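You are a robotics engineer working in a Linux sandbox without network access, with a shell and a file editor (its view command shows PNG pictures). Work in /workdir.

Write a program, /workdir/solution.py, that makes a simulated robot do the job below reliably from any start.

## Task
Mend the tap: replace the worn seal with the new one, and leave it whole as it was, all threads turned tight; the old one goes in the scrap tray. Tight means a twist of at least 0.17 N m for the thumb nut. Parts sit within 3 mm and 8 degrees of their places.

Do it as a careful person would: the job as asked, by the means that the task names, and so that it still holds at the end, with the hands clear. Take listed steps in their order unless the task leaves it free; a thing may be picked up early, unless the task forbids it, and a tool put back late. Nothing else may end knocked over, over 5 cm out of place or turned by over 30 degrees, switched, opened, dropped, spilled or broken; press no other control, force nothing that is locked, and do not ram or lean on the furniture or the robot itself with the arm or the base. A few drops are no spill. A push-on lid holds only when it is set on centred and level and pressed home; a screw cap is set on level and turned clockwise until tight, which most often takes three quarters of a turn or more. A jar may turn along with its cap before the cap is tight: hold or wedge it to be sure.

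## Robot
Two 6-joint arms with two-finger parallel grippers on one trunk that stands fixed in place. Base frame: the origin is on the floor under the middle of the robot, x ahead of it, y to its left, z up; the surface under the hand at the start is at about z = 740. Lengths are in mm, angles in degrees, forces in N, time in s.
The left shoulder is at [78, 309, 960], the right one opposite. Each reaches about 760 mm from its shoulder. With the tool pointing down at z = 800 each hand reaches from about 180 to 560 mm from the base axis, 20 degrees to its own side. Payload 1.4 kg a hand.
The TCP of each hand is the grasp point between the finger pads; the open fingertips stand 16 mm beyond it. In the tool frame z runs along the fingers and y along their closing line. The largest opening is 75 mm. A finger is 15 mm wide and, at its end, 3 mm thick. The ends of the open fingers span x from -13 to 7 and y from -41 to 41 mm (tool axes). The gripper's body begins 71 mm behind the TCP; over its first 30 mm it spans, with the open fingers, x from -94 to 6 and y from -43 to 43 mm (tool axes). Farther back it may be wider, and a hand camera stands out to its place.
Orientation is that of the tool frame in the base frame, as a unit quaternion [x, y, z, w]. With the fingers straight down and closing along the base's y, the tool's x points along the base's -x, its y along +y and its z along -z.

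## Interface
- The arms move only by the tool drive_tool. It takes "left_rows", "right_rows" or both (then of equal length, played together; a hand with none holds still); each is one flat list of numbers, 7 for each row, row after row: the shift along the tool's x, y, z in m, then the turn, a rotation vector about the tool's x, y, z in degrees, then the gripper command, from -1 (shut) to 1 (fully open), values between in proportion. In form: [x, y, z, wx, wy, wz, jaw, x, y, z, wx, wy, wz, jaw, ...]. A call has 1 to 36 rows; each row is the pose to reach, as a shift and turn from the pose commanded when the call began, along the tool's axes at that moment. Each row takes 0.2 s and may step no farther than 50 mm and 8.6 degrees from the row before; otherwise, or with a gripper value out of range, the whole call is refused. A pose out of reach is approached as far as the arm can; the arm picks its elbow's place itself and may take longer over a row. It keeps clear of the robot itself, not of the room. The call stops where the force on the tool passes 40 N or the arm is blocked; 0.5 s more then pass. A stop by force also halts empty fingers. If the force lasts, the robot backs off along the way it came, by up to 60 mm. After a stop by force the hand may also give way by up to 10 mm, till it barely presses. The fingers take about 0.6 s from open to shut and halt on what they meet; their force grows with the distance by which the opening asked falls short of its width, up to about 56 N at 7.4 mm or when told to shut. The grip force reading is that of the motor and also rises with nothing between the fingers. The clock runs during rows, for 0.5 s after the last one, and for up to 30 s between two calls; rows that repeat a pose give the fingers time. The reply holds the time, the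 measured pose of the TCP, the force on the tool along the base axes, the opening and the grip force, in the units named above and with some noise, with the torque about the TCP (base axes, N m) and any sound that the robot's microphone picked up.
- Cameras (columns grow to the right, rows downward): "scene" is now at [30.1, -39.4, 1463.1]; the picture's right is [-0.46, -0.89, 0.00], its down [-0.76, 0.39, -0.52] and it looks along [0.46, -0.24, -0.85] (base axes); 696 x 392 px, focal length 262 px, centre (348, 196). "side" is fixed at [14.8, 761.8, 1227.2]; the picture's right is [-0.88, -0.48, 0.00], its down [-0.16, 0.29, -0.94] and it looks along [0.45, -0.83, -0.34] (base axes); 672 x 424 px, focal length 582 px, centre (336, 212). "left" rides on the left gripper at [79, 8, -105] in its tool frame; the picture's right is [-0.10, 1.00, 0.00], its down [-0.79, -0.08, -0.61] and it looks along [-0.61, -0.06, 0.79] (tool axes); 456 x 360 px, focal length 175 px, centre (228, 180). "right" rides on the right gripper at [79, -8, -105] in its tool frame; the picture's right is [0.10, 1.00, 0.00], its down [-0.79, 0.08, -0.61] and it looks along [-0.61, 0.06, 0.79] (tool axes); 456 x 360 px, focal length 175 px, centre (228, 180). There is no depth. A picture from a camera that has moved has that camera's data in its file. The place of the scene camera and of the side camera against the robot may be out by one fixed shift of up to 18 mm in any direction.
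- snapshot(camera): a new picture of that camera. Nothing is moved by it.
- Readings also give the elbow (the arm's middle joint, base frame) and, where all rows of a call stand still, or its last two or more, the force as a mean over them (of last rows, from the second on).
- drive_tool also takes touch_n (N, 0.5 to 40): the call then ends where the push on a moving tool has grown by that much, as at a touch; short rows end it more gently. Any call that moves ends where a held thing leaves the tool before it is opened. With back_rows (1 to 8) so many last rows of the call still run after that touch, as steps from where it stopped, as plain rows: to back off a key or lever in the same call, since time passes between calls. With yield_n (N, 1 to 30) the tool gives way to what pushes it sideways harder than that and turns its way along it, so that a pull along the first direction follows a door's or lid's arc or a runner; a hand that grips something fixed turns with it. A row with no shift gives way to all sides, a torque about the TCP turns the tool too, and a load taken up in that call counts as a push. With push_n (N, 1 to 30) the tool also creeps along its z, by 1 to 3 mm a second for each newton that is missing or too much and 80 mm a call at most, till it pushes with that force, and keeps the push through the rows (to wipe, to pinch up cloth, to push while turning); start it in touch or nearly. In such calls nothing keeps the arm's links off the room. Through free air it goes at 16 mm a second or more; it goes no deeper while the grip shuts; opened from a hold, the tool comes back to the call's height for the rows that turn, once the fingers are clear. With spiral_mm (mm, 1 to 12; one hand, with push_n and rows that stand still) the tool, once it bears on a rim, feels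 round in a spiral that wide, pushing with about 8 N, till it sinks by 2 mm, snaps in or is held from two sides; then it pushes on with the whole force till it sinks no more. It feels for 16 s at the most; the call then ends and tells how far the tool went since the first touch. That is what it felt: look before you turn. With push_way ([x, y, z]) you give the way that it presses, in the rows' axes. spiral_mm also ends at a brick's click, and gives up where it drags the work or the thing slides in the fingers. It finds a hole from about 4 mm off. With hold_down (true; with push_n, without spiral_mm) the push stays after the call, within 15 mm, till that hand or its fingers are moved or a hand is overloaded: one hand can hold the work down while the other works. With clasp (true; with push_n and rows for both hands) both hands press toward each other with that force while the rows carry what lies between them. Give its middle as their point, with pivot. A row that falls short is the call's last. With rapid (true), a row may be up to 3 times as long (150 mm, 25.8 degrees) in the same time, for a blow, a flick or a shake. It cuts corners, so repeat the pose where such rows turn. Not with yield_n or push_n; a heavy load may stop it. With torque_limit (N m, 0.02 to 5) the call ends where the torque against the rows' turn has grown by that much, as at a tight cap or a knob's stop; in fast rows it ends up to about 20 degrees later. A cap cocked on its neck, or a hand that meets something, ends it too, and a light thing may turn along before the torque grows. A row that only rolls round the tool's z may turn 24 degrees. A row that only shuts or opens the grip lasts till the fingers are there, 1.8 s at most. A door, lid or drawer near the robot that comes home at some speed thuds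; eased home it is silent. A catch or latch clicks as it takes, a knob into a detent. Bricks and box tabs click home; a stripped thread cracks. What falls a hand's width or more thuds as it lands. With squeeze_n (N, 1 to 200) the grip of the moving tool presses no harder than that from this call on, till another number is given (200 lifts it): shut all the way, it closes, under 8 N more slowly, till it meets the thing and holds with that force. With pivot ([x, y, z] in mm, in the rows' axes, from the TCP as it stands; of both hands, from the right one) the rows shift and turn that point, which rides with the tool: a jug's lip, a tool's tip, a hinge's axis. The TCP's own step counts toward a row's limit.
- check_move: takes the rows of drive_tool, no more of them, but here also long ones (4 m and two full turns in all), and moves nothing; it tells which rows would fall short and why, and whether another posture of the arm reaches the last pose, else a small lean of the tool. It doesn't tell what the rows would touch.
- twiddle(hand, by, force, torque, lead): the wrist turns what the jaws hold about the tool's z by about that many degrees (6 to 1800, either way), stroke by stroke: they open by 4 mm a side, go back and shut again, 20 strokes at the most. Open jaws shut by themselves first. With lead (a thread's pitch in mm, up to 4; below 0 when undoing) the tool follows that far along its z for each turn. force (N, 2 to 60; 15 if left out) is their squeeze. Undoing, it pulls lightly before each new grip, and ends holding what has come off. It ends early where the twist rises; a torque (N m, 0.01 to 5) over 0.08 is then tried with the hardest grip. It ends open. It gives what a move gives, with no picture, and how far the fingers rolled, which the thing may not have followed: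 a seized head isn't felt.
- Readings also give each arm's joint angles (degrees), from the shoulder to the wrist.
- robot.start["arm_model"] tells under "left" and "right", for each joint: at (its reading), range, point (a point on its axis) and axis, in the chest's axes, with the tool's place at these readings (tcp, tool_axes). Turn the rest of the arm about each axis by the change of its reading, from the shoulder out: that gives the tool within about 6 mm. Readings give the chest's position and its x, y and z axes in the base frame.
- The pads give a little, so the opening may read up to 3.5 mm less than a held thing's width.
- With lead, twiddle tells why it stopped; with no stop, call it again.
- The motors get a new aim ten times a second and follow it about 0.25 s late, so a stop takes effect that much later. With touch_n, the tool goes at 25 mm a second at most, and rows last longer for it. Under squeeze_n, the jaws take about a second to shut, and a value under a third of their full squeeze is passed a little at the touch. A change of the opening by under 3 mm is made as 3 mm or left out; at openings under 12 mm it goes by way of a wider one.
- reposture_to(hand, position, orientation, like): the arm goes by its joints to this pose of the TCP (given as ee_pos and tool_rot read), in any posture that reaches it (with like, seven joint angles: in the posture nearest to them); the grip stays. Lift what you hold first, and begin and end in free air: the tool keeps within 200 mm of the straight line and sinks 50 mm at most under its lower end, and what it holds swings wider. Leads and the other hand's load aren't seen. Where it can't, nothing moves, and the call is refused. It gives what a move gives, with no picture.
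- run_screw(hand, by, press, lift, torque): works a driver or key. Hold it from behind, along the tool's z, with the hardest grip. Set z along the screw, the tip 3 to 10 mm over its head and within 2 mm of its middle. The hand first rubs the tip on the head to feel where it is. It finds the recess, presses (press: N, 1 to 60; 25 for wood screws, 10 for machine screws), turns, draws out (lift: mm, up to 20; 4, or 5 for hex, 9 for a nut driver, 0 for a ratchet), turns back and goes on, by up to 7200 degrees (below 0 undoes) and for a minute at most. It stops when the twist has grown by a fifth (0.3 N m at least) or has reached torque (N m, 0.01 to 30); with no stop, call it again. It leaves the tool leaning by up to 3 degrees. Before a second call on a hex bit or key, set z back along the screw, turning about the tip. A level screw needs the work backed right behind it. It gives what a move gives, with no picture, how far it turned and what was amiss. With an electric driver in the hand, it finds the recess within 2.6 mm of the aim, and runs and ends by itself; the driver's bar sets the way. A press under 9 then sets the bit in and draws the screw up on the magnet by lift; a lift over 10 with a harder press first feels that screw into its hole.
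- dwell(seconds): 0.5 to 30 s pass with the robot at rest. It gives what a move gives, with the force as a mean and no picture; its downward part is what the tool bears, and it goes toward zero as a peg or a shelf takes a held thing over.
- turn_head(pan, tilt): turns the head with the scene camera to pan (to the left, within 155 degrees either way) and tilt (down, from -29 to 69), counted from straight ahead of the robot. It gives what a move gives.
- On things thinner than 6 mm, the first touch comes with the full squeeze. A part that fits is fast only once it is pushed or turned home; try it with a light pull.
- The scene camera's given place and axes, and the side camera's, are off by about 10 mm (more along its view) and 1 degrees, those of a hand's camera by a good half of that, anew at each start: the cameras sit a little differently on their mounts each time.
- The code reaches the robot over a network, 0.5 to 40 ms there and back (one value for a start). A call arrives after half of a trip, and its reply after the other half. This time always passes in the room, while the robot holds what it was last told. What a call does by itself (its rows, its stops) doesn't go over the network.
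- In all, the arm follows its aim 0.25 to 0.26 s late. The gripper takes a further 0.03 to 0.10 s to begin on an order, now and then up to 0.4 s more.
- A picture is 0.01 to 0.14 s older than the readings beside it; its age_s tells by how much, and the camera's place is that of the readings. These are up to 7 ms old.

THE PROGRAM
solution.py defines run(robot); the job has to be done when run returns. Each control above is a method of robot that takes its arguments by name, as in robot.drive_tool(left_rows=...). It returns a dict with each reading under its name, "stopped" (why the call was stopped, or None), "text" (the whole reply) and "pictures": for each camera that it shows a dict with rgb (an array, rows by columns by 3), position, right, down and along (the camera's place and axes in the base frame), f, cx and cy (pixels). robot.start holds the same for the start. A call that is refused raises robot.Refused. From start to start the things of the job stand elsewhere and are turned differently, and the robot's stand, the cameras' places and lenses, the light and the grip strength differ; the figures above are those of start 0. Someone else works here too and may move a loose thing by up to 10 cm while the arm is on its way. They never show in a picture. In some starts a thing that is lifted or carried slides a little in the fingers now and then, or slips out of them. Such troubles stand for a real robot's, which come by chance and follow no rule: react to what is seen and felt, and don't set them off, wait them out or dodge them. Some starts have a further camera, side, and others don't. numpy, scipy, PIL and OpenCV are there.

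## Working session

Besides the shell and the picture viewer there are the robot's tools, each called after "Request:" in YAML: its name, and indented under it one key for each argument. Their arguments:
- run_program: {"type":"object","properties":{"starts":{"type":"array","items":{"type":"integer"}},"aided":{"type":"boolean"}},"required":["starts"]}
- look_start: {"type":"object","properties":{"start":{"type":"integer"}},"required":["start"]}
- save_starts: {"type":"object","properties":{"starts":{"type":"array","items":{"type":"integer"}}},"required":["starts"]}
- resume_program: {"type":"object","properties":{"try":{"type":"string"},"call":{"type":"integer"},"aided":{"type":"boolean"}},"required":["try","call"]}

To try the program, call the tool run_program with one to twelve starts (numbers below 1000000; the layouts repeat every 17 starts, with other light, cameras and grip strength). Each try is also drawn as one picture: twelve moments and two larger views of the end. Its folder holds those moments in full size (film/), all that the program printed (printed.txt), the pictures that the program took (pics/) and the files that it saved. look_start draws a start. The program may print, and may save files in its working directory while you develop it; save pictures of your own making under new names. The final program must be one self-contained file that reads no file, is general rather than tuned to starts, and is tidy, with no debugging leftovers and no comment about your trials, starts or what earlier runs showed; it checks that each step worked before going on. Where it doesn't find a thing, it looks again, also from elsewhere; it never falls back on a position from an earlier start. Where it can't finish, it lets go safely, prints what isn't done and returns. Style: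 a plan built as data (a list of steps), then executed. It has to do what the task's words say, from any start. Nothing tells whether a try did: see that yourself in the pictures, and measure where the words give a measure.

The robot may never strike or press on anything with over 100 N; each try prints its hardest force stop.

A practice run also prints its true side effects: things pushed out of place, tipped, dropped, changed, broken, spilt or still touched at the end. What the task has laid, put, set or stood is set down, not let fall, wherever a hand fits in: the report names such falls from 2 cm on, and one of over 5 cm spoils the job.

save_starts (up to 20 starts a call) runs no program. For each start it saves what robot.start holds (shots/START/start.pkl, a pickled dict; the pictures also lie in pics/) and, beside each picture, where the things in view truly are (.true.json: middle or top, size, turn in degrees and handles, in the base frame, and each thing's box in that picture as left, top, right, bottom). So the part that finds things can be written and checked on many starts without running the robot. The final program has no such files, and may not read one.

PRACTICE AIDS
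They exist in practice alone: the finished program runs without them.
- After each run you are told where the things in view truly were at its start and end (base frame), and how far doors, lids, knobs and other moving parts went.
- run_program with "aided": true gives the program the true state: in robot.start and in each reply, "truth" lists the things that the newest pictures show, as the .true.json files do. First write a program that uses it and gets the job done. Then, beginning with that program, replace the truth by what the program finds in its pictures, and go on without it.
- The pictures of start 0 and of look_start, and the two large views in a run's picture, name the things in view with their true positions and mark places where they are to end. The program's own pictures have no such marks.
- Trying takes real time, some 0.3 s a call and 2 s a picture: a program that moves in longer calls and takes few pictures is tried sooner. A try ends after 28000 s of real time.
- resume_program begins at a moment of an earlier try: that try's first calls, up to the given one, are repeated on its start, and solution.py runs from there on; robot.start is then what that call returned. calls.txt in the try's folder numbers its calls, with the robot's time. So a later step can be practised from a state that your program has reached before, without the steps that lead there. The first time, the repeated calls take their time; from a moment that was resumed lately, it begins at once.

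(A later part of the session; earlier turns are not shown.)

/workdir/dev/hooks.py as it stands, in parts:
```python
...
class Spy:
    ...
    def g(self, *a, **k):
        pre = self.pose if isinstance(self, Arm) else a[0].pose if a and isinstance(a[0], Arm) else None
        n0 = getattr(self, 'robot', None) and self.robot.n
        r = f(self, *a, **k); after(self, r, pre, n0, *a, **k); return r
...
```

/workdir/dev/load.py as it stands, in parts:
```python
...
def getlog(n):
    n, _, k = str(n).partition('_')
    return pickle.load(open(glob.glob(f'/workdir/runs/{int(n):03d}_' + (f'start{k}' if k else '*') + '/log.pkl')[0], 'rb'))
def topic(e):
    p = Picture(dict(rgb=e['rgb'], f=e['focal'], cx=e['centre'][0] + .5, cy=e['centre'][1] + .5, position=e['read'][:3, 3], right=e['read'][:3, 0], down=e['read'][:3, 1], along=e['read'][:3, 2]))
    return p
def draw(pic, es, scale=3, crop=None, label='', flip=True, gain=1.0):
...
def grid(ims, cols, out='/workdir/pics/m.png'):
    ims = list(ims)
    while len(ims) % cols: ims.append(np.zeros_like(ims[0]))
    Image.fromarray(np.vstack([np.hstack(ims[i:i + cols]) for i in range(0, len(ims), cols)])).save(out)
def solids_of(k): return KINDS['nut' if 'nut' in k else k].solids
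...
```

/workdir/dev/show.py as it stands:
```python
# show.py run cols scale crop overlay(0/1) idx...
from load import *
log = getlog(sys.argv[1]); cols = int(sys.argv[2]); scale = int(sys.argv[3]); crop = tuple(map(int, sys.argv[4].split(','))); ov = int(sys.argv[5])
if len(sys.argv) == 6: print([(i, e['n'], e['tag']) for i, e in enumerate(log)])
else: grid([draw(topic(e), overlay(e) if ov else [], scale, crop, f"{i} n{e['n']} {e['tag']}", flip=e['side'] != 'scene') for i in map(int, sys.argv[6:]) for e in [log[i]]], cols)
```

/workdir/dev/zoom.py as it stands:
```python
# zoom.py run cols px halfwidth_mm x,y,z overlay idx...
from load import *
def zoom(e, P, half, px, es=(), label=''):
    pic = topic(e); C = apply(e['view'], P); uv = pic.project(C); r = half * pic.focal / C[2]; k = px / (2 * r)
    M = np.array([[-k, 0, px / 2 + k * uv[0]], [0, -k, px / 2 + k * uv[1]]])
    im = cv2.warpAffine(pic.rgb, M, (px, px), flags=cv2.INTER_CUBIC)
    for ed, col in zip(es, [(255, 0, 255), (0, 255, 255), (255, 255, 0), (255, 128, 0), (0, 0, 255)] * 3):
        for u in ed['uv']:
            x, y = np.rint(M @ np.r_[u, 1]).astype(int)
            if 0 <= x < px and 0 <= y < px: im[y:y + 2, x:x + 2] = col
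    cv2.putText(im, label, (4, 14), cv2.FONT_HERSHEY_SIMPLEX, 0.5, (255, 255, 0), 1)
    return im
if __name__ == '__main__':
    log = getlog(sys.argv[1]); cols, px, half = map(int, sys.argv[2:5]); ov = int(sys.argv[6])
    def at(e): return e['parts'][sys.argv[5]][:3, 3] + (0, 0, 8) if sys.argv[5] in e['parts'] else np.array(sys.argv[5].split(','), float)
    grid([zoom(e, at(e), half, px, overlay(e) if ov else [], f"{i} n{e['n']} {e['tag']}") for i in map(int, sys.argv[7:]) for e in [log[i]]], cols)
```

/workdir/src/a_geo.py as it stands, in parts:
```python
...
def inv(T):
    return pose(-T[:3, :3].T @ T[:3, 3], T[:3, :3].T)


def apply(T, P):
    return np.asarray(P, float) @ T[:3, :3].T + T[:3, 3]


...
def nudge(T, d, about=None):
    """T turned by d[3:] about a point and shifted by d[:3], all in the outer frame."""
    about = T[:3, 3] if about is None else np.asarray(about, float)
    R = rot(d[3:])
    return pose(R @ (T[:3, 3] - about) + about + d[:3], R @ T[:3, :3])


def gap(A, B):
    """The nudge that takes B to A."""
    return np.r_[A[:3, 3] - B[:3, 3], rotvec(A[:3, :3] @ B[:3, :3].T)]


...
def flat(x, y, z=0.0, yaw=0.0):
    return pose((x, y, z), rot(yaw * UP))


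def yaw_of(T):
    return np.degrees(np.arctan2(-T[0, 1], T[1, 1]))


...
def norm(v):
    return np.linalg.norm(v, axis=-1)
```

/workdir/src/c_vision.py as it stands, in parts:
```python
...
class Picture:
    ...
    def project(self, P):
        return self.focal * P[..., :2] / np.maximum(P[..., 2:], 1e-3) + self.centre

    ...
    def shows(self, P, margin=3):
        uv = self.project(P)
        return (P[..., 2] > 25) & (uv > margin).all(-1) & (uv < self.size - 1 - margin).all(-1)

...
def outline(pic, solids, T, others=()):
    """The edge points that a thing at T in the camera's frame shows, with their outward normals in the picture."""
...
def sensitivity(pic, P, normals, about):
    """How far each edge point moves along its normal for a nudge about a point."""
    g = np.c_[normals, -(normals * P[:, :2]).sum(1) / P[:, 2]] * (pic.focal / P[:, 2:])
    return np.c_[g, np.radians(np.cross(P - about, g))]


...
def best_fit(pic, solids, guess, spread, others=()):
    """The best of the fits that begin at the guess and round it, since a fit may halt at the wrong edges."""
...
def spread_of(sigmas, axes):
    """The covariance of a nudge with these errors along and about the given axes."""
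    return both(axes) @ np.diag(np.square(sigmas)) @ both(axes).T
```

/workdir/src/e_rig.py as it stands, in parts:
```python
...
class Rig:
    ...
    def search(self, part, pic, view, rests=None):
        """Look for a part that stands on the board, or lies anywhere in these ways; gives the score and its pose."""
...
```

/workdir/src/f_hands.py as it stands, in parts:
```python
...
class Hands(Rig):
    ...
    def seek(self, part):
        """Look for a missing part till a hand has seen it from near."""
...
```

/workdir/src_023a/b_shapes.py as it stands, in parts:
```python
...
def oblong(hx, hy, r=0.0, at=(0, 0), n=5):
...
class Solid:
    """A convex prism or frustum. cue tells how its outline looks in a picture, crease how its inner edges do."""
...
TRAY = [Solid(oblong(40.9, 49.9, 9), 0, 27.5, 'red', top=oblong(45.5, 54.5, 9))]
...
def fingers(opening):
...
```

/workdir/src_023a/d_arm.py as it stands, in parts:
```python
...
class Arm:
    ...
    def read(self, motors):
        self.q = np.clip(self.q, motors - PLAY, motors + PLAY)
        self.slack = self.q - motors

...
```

```bash
cd /workdir && cat > dev/t27.py <<'EOF'
import glob, re, sys
for f in sorted(glob.glob('/workdir/runs/02[1-9]_start*/printed.txt')):
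    L = open(f).read().split('\n'); cur = None
    for i, l in enumerate(L):
        if '=====' in l:
            if cur and cur['ys']: print(f.split('/')[3], cur['name'], ' '.join(cur['ys']), '| Tz', ' '.join(cur['tz'][-9:]))
            cur = dict(name=l.split('=====')[1].split('real')[0], ys=[], n=0, tz=[], on=False) if re.search(r' screw ', l) else None
        elif cur:
            if 'DIP' in l: cur['on'] = True; cur['ys'] = []; cur['n'] = 0
            if ' stroke ' in l: cur['n'] += 1; m = re.search(r'Tz (\S+) .* yaw (\S+)', l); m and cur['tz'].append(m[1] + ('' if abs(float(m[2])) in (82, 8, 85, 5, 90, 0) else '*'))
            m = re.search(r'nut \[.*?(\S+)\] .*true-est \[.*?(\S+) *\] yaw (\S+)', l)
            if m and cur['on']:
                try: cur['ys'].append(f"{cur['n']}:{m[3]}({float(m[1]) + float(m[2]):.1f})")
                except ValueError: cur['ys'].append(f"{cur['n']}:{m[3]}")
EOF
python3 dev/t27.py | cut -c1-330; tail -5 runs/023_start53/calls.txt | cut -c1-200
```

```text
021_start24  9 screw left nut  0:3(99.0) 1:270(99.0) 8:-5(97.0) 15:86(95.0) 22:176(93.0) 25:-20(93.0) 26:-25(93.0) | Tz 0.1* 0.09* 0.1* 0.09* 0.08* 0.1* 0.27* 0.31* 0.55*
021_start24  10 screw right nut  0:1(99.0) 1:-90(99.0) 8:-2(97.0) 15:86(95.0) 22:176(93.0) 27:-20(93.0) 28:-25(93.0) | Tz 0.14* 0.11* 0.13* 0.13* 0.24* 0.34* 0.34* 0.32* 0.52*
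022_start35  9 screw left nut  0:6(99.0) 1:269(99.0) 8:-1(97.0) 15:89(95.0) 22:179(-0.8) 26:-20(93.0) 27:-22(93.0) | Tz 0.09* 0.1* 0.09* 0.12* 0.11* 0.21* 0.27* 0.24* 0.47*
022_start35  10 screw right nut  0:2(99.0) 1:269(99.0) 8:-3(97.0) 15:86(95.0) 22:176(-0.9) 26:-24(93.0) 27:-29(93.0) | Tz 0.09* 0.07* 0.09* 0.1* 0.07* 0.21* 0.31* 0.24* 0.56*
022_start37  9 screw left nut  0:6(99.0) 1:-88(99.0) 8:1(97.0) 15:89(95.0) 22:178(93.0) 26:-20(93.0) 27:-25(93.0) | Tz 0.1* 0.07* 0.07* 0.09* 0.06* 0.17* 0.29* 0.24* 0.57*
022_start37  10 screw right nut  0:1(99.0) 1:-90(99.0) 8:0(97.0) 15:90(95.0) 22:179(93.0) 26:-21(93.0) 27:-26(93.0) | Tz 0.07* 0.09* 0.1* 0.04* 0.07* 0.22* 0.31* 0.35* 0.51*
022_start38  9 screw left nut  0:2(99.0) 1:-89(99.0) 8:-2(97.0) 15:86(95.0) 22:177(93.0) 26:-20(93.0) 27:-24(93.0) | Tz 0.09* 0.09* 0.05* 0.07* 0.1* 0.17* 0.28* 0.23* 0.55*
022_start38  10 screw right nut  0:86(101.0) 1:-2(99.0) 8:89(97.0) 15:182(95.0) 22:-87(-1.1) 26:64(93.0) 27:59(93.0) | Tz 0.12* 0.14* 0.12* 0.12* 0.14* 0.12* 0.35* 0.34* 0.55*
022_start41  9 screw left nut  0:5(1.6) 1:-87(99.0) 8:-4(97.0) 15:86(95.0) 22:174(93.0) 26:-22(93.0) 27:-27(93.0) | Tz 0.12* 0.11* 0.07* 0.1* 0.06* 0.27* 0.29* 0.33* 0.62*
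022_start41  10 screw right nut  0:92(99.0) 1:1(99.0) 8:90(97.0) 15:180(95.0) 22:268(93.0) 27:70(93.0) 28:66(93.0) | Tz 0.09* 0.06* 0.08* 0.1* 0.2* 0.29* 0.32* 0.27* 0.5*
022_start43  9 screw left nut  0:0(99.0) 1:-89(99.0) 8:-2(97.0) 15:86(95.0) 22:176(93.0) 26:-24(93.0) 27:-30(93.0) | Tz 0.11* 0.07* 0.13* 0.1* 0.15* 0.2* 0.3* 0.44* 0.6*
022_start44  9 screw left nut  0:4(99.0) 1:269(99.0) 8:-3(97.0) 15:87(95.0) 22:177(93.0) 26:-19(93.0) 27:-24(93.0) | Tz 0.15* 0.1* 0.12* 0.11* 0.12* 0.24* 0.32* 0.29* 0.52*
022_start45  9 screw left nut  0:6(2.2) 1:-89(99.0) 8:-3(97.0) 15:83(95.0) 22:177(-0.7) 26:-18(93.0) 27:-22(93.0) | Tz 0.08* 0.12* 0.04* 0.11* 0.11* 0.17* 0.28* 0.21* 0.5*
022_start45  10 screw right nut  0:2(99.0) 1:270(99.0) 8:-3(97.0) 15:87(95.0) 22:177(93.0) 28:-19(93.0) 29:-23(93.0) | Tz 0.07* 0.08* 0.08* 0.29* 0.26* 0.26* 0.26* 0.27* 0.5*
022_start46  9 screw left nut  0:4(99.0) 1:-89(99.0) 8:0(97.0) 15:90(95.0) 22:179(93.0) 26:-23(93.0) 27:-25(93.0) | Tz 0.11* 0.1* 0.13* 0.09* 0.11* 0.2* 0.35* 0.31* 0.55*
022_start46  10 screw right nut  0:2(99.0) 1:-89(99.0) 8:-1(97.0) 15:88(95.0) 22:178(93.0) 26:-21(93.0) 27:-26(93.0) | Tz 0.11* 0.08* 0.11* 0.07* 0.09* 0.22* 0.3* 0.2* 0.55*
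022_start50  9 screw left nut  0:86(99.0) 1:-7(99.0) 8:88(97.0) 15:179(95.0) 22:268(93.0) 25:66(93.0) 27:54(93.0) | Tz 0.11* 0.1* 0.08* 0.08* 0.11* 0.14* 0.38* 0.44* 0.59
022_start50  10 screw right nut  0:90(1.1) 1:-1(99.0) 8:87(97.0) 15:178(95.0) 22:270(93.0) 27:70(93.0) 29:69(93.0) 30:64(93.0) | Tz 0.06* 0.07* 0.18* 0.26* 0.25* 0.24* 0.27* 0.25* 0.51*
023_start52  9 screw left nut  0:11(99.0) 1:-78(99.0) 8:11(97.0) 15:102(-0.3) 22:191(93.0) 27:-20(93.0) 29:-20(93.0) | Tz 0.08 0.07 0.09 0.15 0.23 0.23 0.24 0.32* 0.46*
023_start52  10 screw right nut  0:11(99.0) 1:-82(99.0) 2:187(98.0) 8:6(97.0) 15:94(95.0) 22:184(93.0) 25:-17(93.0) 25:-17(93.0) 25:-17(93.0) 27:-18(93.0) 28:-23(93.0) | Tz 0.12 0.08 0.1 0.11 0.27 0.42 0.4 0.37 0.64*
023_start53  9 screw left nut  0:89(99.0) 1:-5(99.0) 7:172(97.0) 8:82(97.0) 15:167(95.0) 22:261(93.0) 27:64(93.0) 29:64(93.0) 31:63(93.0) 32:60(93.0) | Tz 0.24 0.27 0.31 0.24 0.29 0.26 0.26 0.27 0.51*
023_start53  10 screw right nut  0:7(99.0) 1:-82(99.0) 8:6(97.0) 15:97(95.0) 22:187(93.0) 26:-15(93.0) 27:-21(93.0) | Tz 0.1 0.1 0.11 0.15 0.09 0.18 0.32 0.32 0.49*
695 1272.0 s drive_tool
696 1273.1 s drive_tool
697 1273.1 s snapshot
698 1275.4 s drive_tool
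699 1279.5 s drive_tool
```

```bash
cd /workdir && cat dev/load.py dev/dims.py dev/d2.py | cut -c1-220; cd dev && python3 show.py 23_51 2 2 0,0,456,360 1 49 50 51 53
```

```text
import glob, pickle, sys, os
exec(''.join(open(f).read() for f in sorted(glob.glob('/workdir/src/[a-z]_*.py'))))
from PIL import Image
np.set_printoptions(suppress=True, linewidth=200, precision=2)
def getlog(n):
    n, _, k = str(n).partition('_')
    return pickle.load(open(glob.glob(f'/workdir/runs/{int(n):03d}_' + (f'start{k}' if k else '*') + '/log.pkl')[0], 'rb'))
def topic(e):
    p = Picture(dict(rgb=e['rgb'], f=e['focal'], cx=e['centre'][0] + .5, cy=e['centre'][1] + .5, position=e['read'][:3, 3], right=e['read'][:3, 0], down=e['read'][:3, 1], along=e['read'][:3, 2]))
    return p
def draw(pic, es, scale=3, crop=None, label='', flip=True, gain=1.0):
    im = cv2.resize(np.clip(pic.rgb * gain, 0, 255).astype(np.uint8), None, fx=scale, fy=scale, interpolation=cv2.INTER_CUBIC)
    for e, col in zip(es, [(255, 0, 255), (0, 255, 255), (255, 255, 0), (255, 128, 0), (0, 0, 255)] * 3):
        for u in e['uv']:
            x, y = np.rint((u + .5) * scale - .5).astype(int); k = 2 if scale > 2 else 1; im[max(y, 0):y + k, max(x, 0):x + k] = col
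    if crop: im = im[crop[1] * scale:crop[3] * scale, crop[0] * scale:crop[2] * scale]
    im = np.ascontiguousarray(im[::-1, ::-1] if flip else im)
    cv2.putText(im, label, (4, 14), cv2.FONT_HERSHEY_SIMPLEX, 0.5, (255, 255, 0), 1)
    return im
def grid(ims, cols, out='/workdir/pics/m.png'):
    ims = list(ims)
    while len(ims) % cols: ims.append(np.zeros_like(ims[0]))
    Image.fromarray(np.vstack([np.hstack(ims[i:i + cols]) for i in range(0, len(ims), cols)])).save(out)
def solids_of(k): return KINDS['nut' if 'nut' in k else k].solids
def overlay(e):
    pic = topic(e); v = e['view']
    G = [(BOARD, v)] + [(solids_of(k), v @ T) for k, T in e['parts'].items() if T is not None] + [(fingers(o), v @ T) for T, o in e['hands'].values()]
    return [outline(pic, g[0], g[1], [h for h in G if h is not g]) for g in G]
from load import *
from zoom import zoom
kind = lambda k: 'nut' if 'nut' in k else 'seal' if 'seal' in k else k
def groups(e, but=()):
    v = e['view']; parts = dict(e['parts']); parts.setdefault('stand', np.eye(4))
    return [(SHAPES[kind(k)], v @ T) for k, T in parts.items() if T is not None and k not in but] + [(fingers(o), v @ T) for T, o in e['hands'].values()]
def fitdims(build, P, fixed, shots, reaches=(4, 3, 2, 2, 2), sigma=2.0):
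    """shots: (entry, pose in board frame, names to leave out, pose sigmas or None)"""
    keys = [k for k in P if k not in fixed]; P0 = dict(P); P = dict(P); Ts = [e['view'] @ T for e, T, _, _ in shots]
    pics = [topic(s[0]) for s in shots]; n = len(keys); N = n + 6 * len(shots)
    for reach in reaches:
        S = build(P); allp = np.vstack([s.points for s in S]); D = []
        for k in keys:
            p2 = np.vstack([s.points for s in build({**P, k: P[k] + 1e-4})]); D.append((p2 - allp) / 1e-4 if p2.shape == allp.shape else 0 * allp)
        D = np.array(D); index = {tuple(p): i for i, p in enumerate(allp)}
        H = np.zeros((N, N)); g = np.zeros(N); stats = {}
        H[:n, :n] = np.eye(n) / sigma ** 2; g[:n] = [(P0[k] - P[k]) / sigma ** 2 for k in keys]
        for i, ((e, T0, but, sig), pic, T) in enumerate(zip(shots, pics, Ts)):
            sl = slice(n + 6 * i, n + 6 * i + 6); B = np.linalg.inv(spread_of(sig, e['view'])); H[sl, sl] += B; g[sl] += B @ gap(e['view'] @ T0, T)
            ed = outline(pic, S, T, groups(e, but))
            if len(ed['uv']) < 5: continue
            off, clear = seek(pic, ed, reach); Pc = apply(T, ed['point']); Jp = sensitivity(pic, Pc, ed['normal'], T[:3, 3])
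            idx = [index[tuple(p)] for p in ed['point']]
            J = np.zeros((len(idx), N)); J[:, :n] = np.einsum('knj,nj->nk', D[:, idx] @ T[:3, :3].T, Jp[:, :3]); J[:, sl] = Jp
            sc = 0.3 * reach; w = 0.25 * clear / (sc * (1 + (off / sc) ** 2)) ** 2
            H += J.T @ (J * w[:, None]); g += J.T @ (w * off)
            for nm, o, c in zip(ed['who'], off, clear): stats.setdefault(nm, []).append(c > .3 and abs(o) < .8)
        d = np.linalg.solve(H, g)
        for k, x in zip(keys, d): P[k] += x
        Ts = [nudge(T, d[n + 6 * i:n + 6 * i + 6]) for i, T in enumerate(Ts)]
    sd = np.sqrt(np.diag(np.linalg.inv(H)))
    print('  '.join(f'{k}={P[k]:.2f}({s:.2f})' for k, s in zip(keys, sd))); print({str(k): (round(float(np.mean(v)), 2), len(v)) for k, v in stats.items()})
    return P, Ts
def showfit(build, P, shots, Ts, which, half, at, cols=3, px=440):
    ims = []
    for i in which:
        e = shots[i][0]; ims.append(zoom(e, apply(inv(e['view']) @ Ts[i], at), half, px, [outline(topic(e), build(P), Ts[i], groups(e, shots[i][2]))], str(i)))
    grid(ims, cols)
from dims import *
import dims
log = getlog(15); l11 = getlog('11_0')
ims = []
# nut
def nut(p): return [Solid(disc(p['r']), p['z0'], p['z1'], 'brass', 'any', name='knurl'), Solid(disc(p['hr'], n=16), p['z1'] - .1, p['z1'] + .01, 'dark', foot=False, name='spot'), Solid(disc(7, n=12), 0, p['z0'])]
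shots = [(l11[i], flat(0, 46, 93), ['nutL'], [.3, .3, .1, .1, .1, .1]) for i in (1, 2)] + [(l11[i], flat(0, -46, 93), ['nutR'], [.3, .3, .1, .1, .1, .1]) for i in (11, 12, 0, 10)]
shots += [(l11[3 + k], flat(0, 46, 94.5 + 1.5 * k), ['nutL'], [.3, .3, .3, .1, .1, .1]) for k in range(4)] + [(l11[13 + k], flat(0, -46, 94.5 + 1.5 * k), ['nutR'], [.3, .3, .3, .1, .1, .1]) for k in range(4)]
shots += [(e, flat(-72, 120), ['nutL'], [1, 1, .2, .1, .1, .1]) for e in (l11[9], log[8], log[26])] + [(e, flat(-76, -114), ['nutR'], [1, 1, .2, .1, .1, .1]) for e in (l11[19], log[12], log[30])]
P, Ts = fitdims(nut, dict(r=11.9, z0=5, z1=16, hr=3), ('',), shots)
ims += [zoom(shots[i][0], apply(inv(shots[i][0]['view']) @ Ts[i], (0, 0, 8)), 22, 330, [outline(topic(shots[i][0]), nut(P), Ts[i], groups(shots[i][0], shots[i][2]))]) for i in (3, 13, 16, 18)]
# stand
def stand(p):
    S = [Solid(oblong(p['lx'], p['ly'], 8), p['l0'], p['l1'], 'any', 'any', name='low'), Solid(disc(p['seat']), 45, p['seatz'], 'any', foot=False, name='seat'),
         Solid(disc(p['r']), 46, p['h'], 'brass', 'any', foot=False, name='seal'), Solid(disc(p['ri'], n=20), p['h'] - .1, p['h'] + .01, 'any', foot=False, name='inner')]
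    for s in (1, -1): S += [Solid(disc(p['sr'], (0, s * p['sy']), 12), 49, p['top'], 'any', foot=False, name='stud'), Solid(disc(p['cr'], (0, s * 46), 12), 45, p['cz'], 'any', foot=False, name='collar')]
    return S
shots = [(log[i], log[i]['parts']['stand'], ['stand', 'body'], [.2, .2, .1, .05, .05, .1]) for i in range(23, 32)]
P, Ts = fitdims(stand, dict(lx=23.1, ly=56.1, l0=36, l1=46, seat=21, seatz=49, r=18, h=58, ri=10, sr=3, sy=46, top=104, cr=6.5, cz=49), (), shots)
ims += [zoom(shots[i][0], (0, 0, 72), 60 if i != 8 else 45, 330, [outline(topic(shots[i][0]), stand(P), Ts[i], groups(shots[i][0], shots[i][2]))] if k else []) for k in (0, 1) for i in (4, 6, 7, 8)]
def flange(p):
    return [Solid(oblong(p['x'], p['y'], 8), p['z0'], p['z1'], 'any', 'any', name='plate'), Solid(disc(p['cr']), 9, p['cz'], 'any', foot=False, name='collar'), Solid(disc(p['nr']), 14, p['nz'], 'any', foot=False, name='n
            Solid(disc(p['br'], n=16), p['nz'] - .1, p['nz'] + .01, 'dark', foot=False, name='bore')] + [Solid(disc(p['hr'], (0, s * 46), 16), p['z1'] - .1, p['z1'] + .01, 'dark', foot=False, name='hole') for s in (1, -1
l13 = getlog(13)
shots = [(e, flat(0, 0.5, 84, .5), ['flange'], [.5, .5, .2, .1, .1, .5]) for e in (log[0], log[1], log[2], l11[7], l11[17], l11[10], l11[0], l11[11])] + [(e, flat(21, 190, 0), ['flange'], [1, 1, .2, .1, .1, .5]) for e in
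shots += [(e, e['parts']['flange'], ['flange'], [1, 1, 1, 1, 1, 1]) for e in (l13[5], log[3])]
P, Ts = fitdims(flange, dict(x=23.1, y=56.1, z0=.2, z1=9.1, cr=13.9, cz=13, nr=8.9, nz=58, br=5.5, hr=3.5), (), shots)
ims += [zoom(shots[i][0], apply(inv(shots[i][0]['view']) @ Ts[i], (0, 0, 20)), 60, 330, [outline(topic(shots[i][0]), flange(P), Ts[i], groups(shots[i][0], shots[i][2]))]) for i in (0, 8, 11, 12)]
grid(ims, 4)
```

View /workdir/pics/m.png

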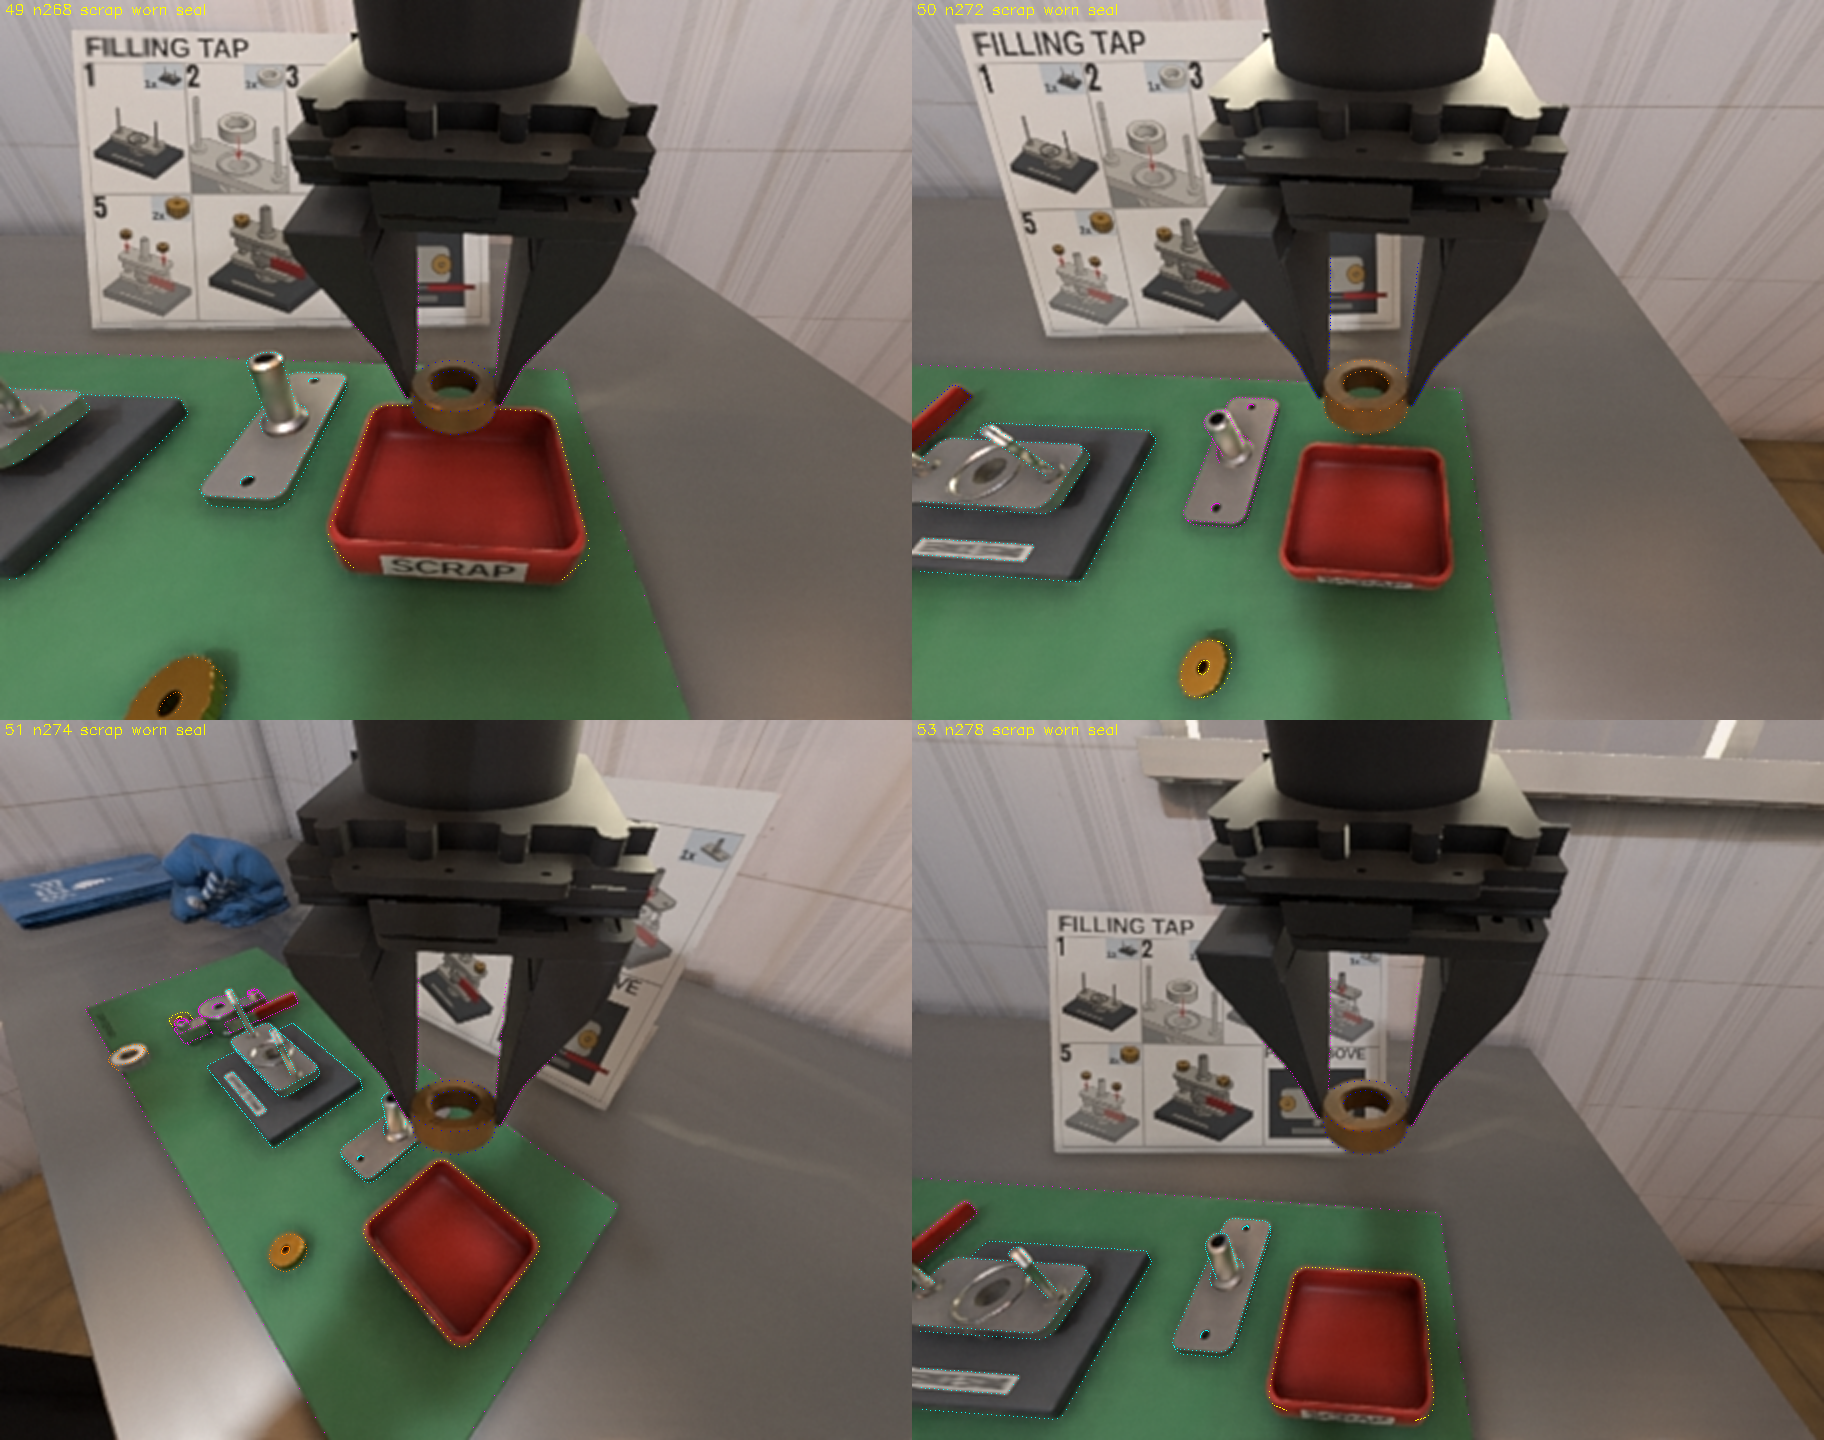

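```bash
cd /workdir/dev && cat > t28.py <<'EOF'
from load import *
shots = []
for run in ['23_51', '23_52', '23_53', '23_54', '23_62', '23_66', '23_67', '23_58', '22_35', '22_37', '22_43', '22_46', '22_50']:
    log = getlog(run); got = 0
    for i, e in enumerate(log):
        T = e['parts'].get('tray')
        if T is None or e['side'] == 'scene': continue
        pic = topic(e); P = apply(e['view'] @ T, TRAY[0].corners)
        if pic.shows(P).mean() > .9 and norm((e['view'] @ T)[:3, 3]) < 260:
            G = [(solids_of(k), e['view'] @ U) for k, U in e['parts'].items() if U is not None and k != 'tray'] + [(fingers(o), e['view'] @ U) for U, o in e['hands'].values()]
            shots.append((run, i, pic, e['view'], T, G))
print(len(shots)); shots = shots[::max(1, len(shots) // 45)]
def build(p):
    return [Solid(oblong(p[0], p[1], p[2]), p[7], p[6], 'red', top=oblong(p[3], p[4], p[5]))]
P = np.array([40.9, 49.9, 9, 45.5, 54.5, 9, 27.5, 0.0]); P0 = P.copy()
Ts = [best_fit(pic, build(P), v @ T, spread_of([5, 5, .5, .2, .2, 5], v), G).T for _, _, pic, v, T, G in shots]
for reach in (4, 3, 3, 2, 2, 2):
    S = build(P); n = len(P); N = n + 6 * len(shots); allp = S[0].points
    D = np.array([((q := build(P + 1e-5 * np.eye(n)[k])[0].points).shape == allp.shape and (q - allp) / 1e-5) + 0 * allp for k in range(n)])
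    index = {tuple(p): i for i, p in enumerate(allp)}
    H = np.zeros((N, N)); g = np.zeros(N); H[:n, :n] = np.eye(n) / 9; g[:n] = (P0 - P) / 9; good = []
    for i, ((_, _, pic, v, T0, G), T) in enumerate(zip(shots, Ts)):
        sl = slice(n + 6 * i, n + 6 * i + 6); B = np.linalg.inv(spread_of([5, 5, .7, .2, .2, 5], v)); H[sl, sl] += B; g[sl] += B @ gap(v @ flat(*T0[:2, 3], 0, yaw_of(T0)), T)
        ed = outline(pic, S, T, G); off, clear = seek(pic, ed, reach); Jp = sensitivity(pic, apply(T, ed['point']), ed['normal'], T[:3, 3])
        J = np.zeros((len(off), N)); J[:, :n] = np.einsum('knj,nj->nk', D[:, [index[tuple(p)] for p in ed['point']]] @ T[:3, :3].T, Jp[:, :3]); J[:, sl] = Jp
        sc = .3 * reach; w = .25 * clear / (sc * (1 + (off / sc) ** 2)) ** 2; H += J.T @ (J * w[:, None]); g += J.T @ (w * off); good.append(np.mean((clear > .3) & (abs(off) < .8)))
    d = np.linalg.solve(H, g); P += d[:n]; Ts = [nudge(T, d[n + 6 * i:n + 6 * i + 6]) for i, T in enumerate(Ts)]
    print(P, np.mean(good).round(2), np.min(good).round(2))
print([(s[0], s[1], round(x, 2)) for s, x in zip(shots, good) if x < .7])
k = np.argsort(good)[:6]
grid([draw(shots[i][2], [outline(shots[i][2], build(P), Ts[i], shots[i][5])], 3, tuple(int(x) for x in np.r_[(c := np.clip(shots[i][2].project(Ts[i][:3, 3]), 90, (366, 270))) - 90, c + 90].round()), f'{shots[i][:2]}') for i in k], 3)
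EOF
python3 t28.py
```

```text
  File "/workdir/dev/t28.py", line 31
    grid([draw(shots[i][2], [outline(shots[i][2], build(P), Ts[i], shots[i][5])], 3, tuple(int(x) for x in np.r_[(c := np.clip(shots[i][2].project(Ts[i][:3, 3]), 90, (366, 270))) - 90, c + 90].round()), f'{shots[i][:2]}') for i in k], 3)
                                                                                                                  ^^^^^^^^^^^^^^^^^^^^^^^^^^^^^^^^^^^^^^^^^^^^^^^^^^^^^^^^^^^^^^^
SyntaxError: assignment expression cannot be used in a comprehension iterable expression
```

View /workdir/pics/m.png

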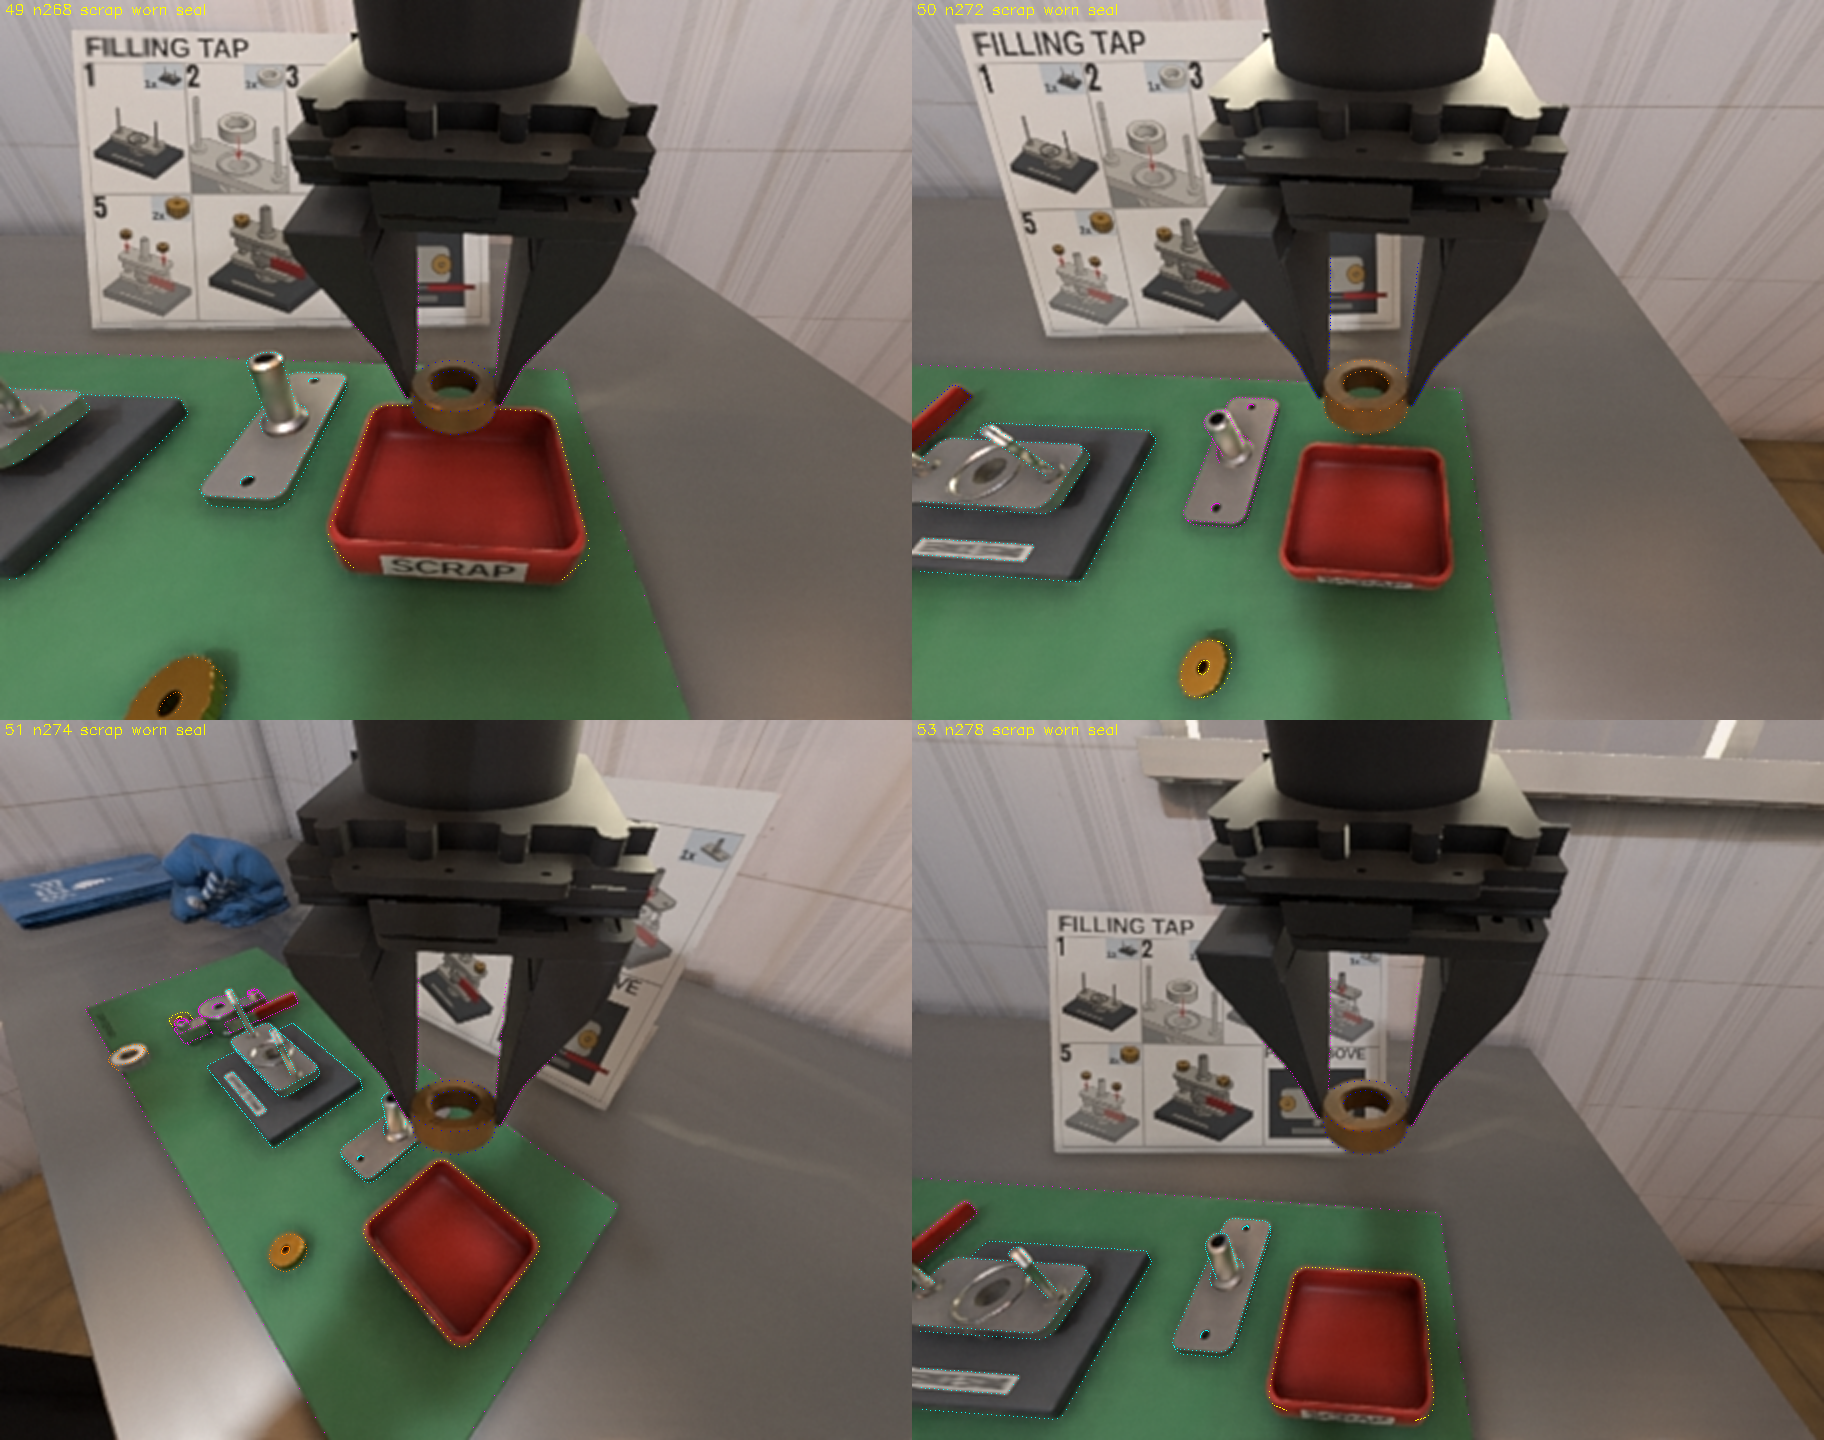

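```bash
cd /workdir/dev && python3 - <<'EOF'
s = open('t28.py').read()
s = s[:s.index('grid([draw')] + '''def box(i):
    c = np.clip(shots[i][2].project(Ts[i][:3, 3]), 80, (376, 280)).round().astype(int); return (c[0] - 80, c[1] - 80, c[0] + 80, c[1] + 80)
grid([draw(shots[i][2], [outline(shots[i][2], build(P), Ts[i], shots[i][5])], 3, box(i), f'{shots[i][:2]}') for i in k[:3]], 3)
'''
open('t28.py', 'w').write(s)
EOF
python3 t28.py
```

```text
148
[41.12 50.13  8.95 45.38 54.56  9.44 28.43  1.21] 0.66 0.43
[41.55 50.44  9.14 45.4  54.75  9.66 28.39  1.34] 0.7 0.41
[42.01 50.74  9.39 45.43 54.89  9.91 28.33  1.5 ] 0.72 0.41
[42.36 51.01  9.73 45.43 54.97 10.1  28.29  1.63] 0.74 0.42
[42.66 51.2   9.91 45.43 55.04 10.3  28.25  1.74] 0.75 0.43
[42.92 51.36 10.05 45.45 55.09 10.5  28.22  1.83] 0.76 0.42
[('23_51', 75, np.float64(0.54)), ('23_51', 114, np.float64(0.59)), ('23_54', 3, np.float64(0.58)), ('23_54', 88, np.float64(0.49)), ('23_54', 115, np.float64(0.51)), ('23_62', 116, np.float64(0.62)), ('23_66', 4, np.float64(0.63)), ('23_66', 49, np.float64(0.62)), ('23_66', 88, np.float64(0.64)), ('23_67', 26, np.float64(0.62)), ('23_67', 114, np.float64(0.69)), ('23_58', 78, np.float64(0.45)), ('23_58', 117, np.float64(0.42)), ('22_35', 53, np.float64(0.64)), ('22_37', 25, np.float64(0.5)), ('22_50', 3, np.float64(0.65))]
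```

```bash
cd /workdir/dev && sed -i 's/P = np.array(\[40.9.*0.0\]);/P = np.array([44.5, 54, 11, 45.2, 55, 11, 28.2, 2.5]);/; s/for reach in (4, 3, 3, 2, 2, 2)/for reach in (4, 4, 3, 3, 3, 2, 2, 2, 2, 2, 2, 2)/' t28.py && python3 t28.py
```

```text
148
[44.47 54.53 11.56 45.43 55.22 11.5  28.15  2.66] 0.84 0.52
[44.49 54.94 12.33 45.49 55.29 11.64 28.11  2.74] 0.86 0.54
[44.58 55.18 12.76 45.52 55.34 11.75 28.05  2.74] 0.89 0.57
[44.61 55.31 12.98 45.53 55.36 11.78 28.04  2.76] 0.9 0.58
[44.63 55.38 13.13 45.53 55.37 11.8  28.04  2.79] 0.9 0.59
[44.7  55.45 13.26 45.54 55.4  11.81 28.    2.78] 0.9 0.58
[44.74 55.49 13.35 45.54 55.4  11.82 27.99  2.81] 0.9 0.56
[44.77 55.51 13.4  45.53 55.41 11.82 27.99  2.85] 0.9 0.55
[44.79 55.53 13.43 45.53 55.41 11.82 27.98  2.86] 0.9 0.55
[44.81 55.54 13.45 45.53 55.41 11.82 27.98  2.87] 0.9 0.55
[44.82 55.55 13.46 45.54 55.42 11.82 27.97  2.88] 0.9 0.54
[44.83 55.55 13.46 45.54 55.42 11.82 27.97  2.89] 0.9 0.54
[('23_66', 4, np.float64(0.68)), ('22_37', 25, np.float64(0.55)), ('22_50', 3, np.float64(0.54))]
```

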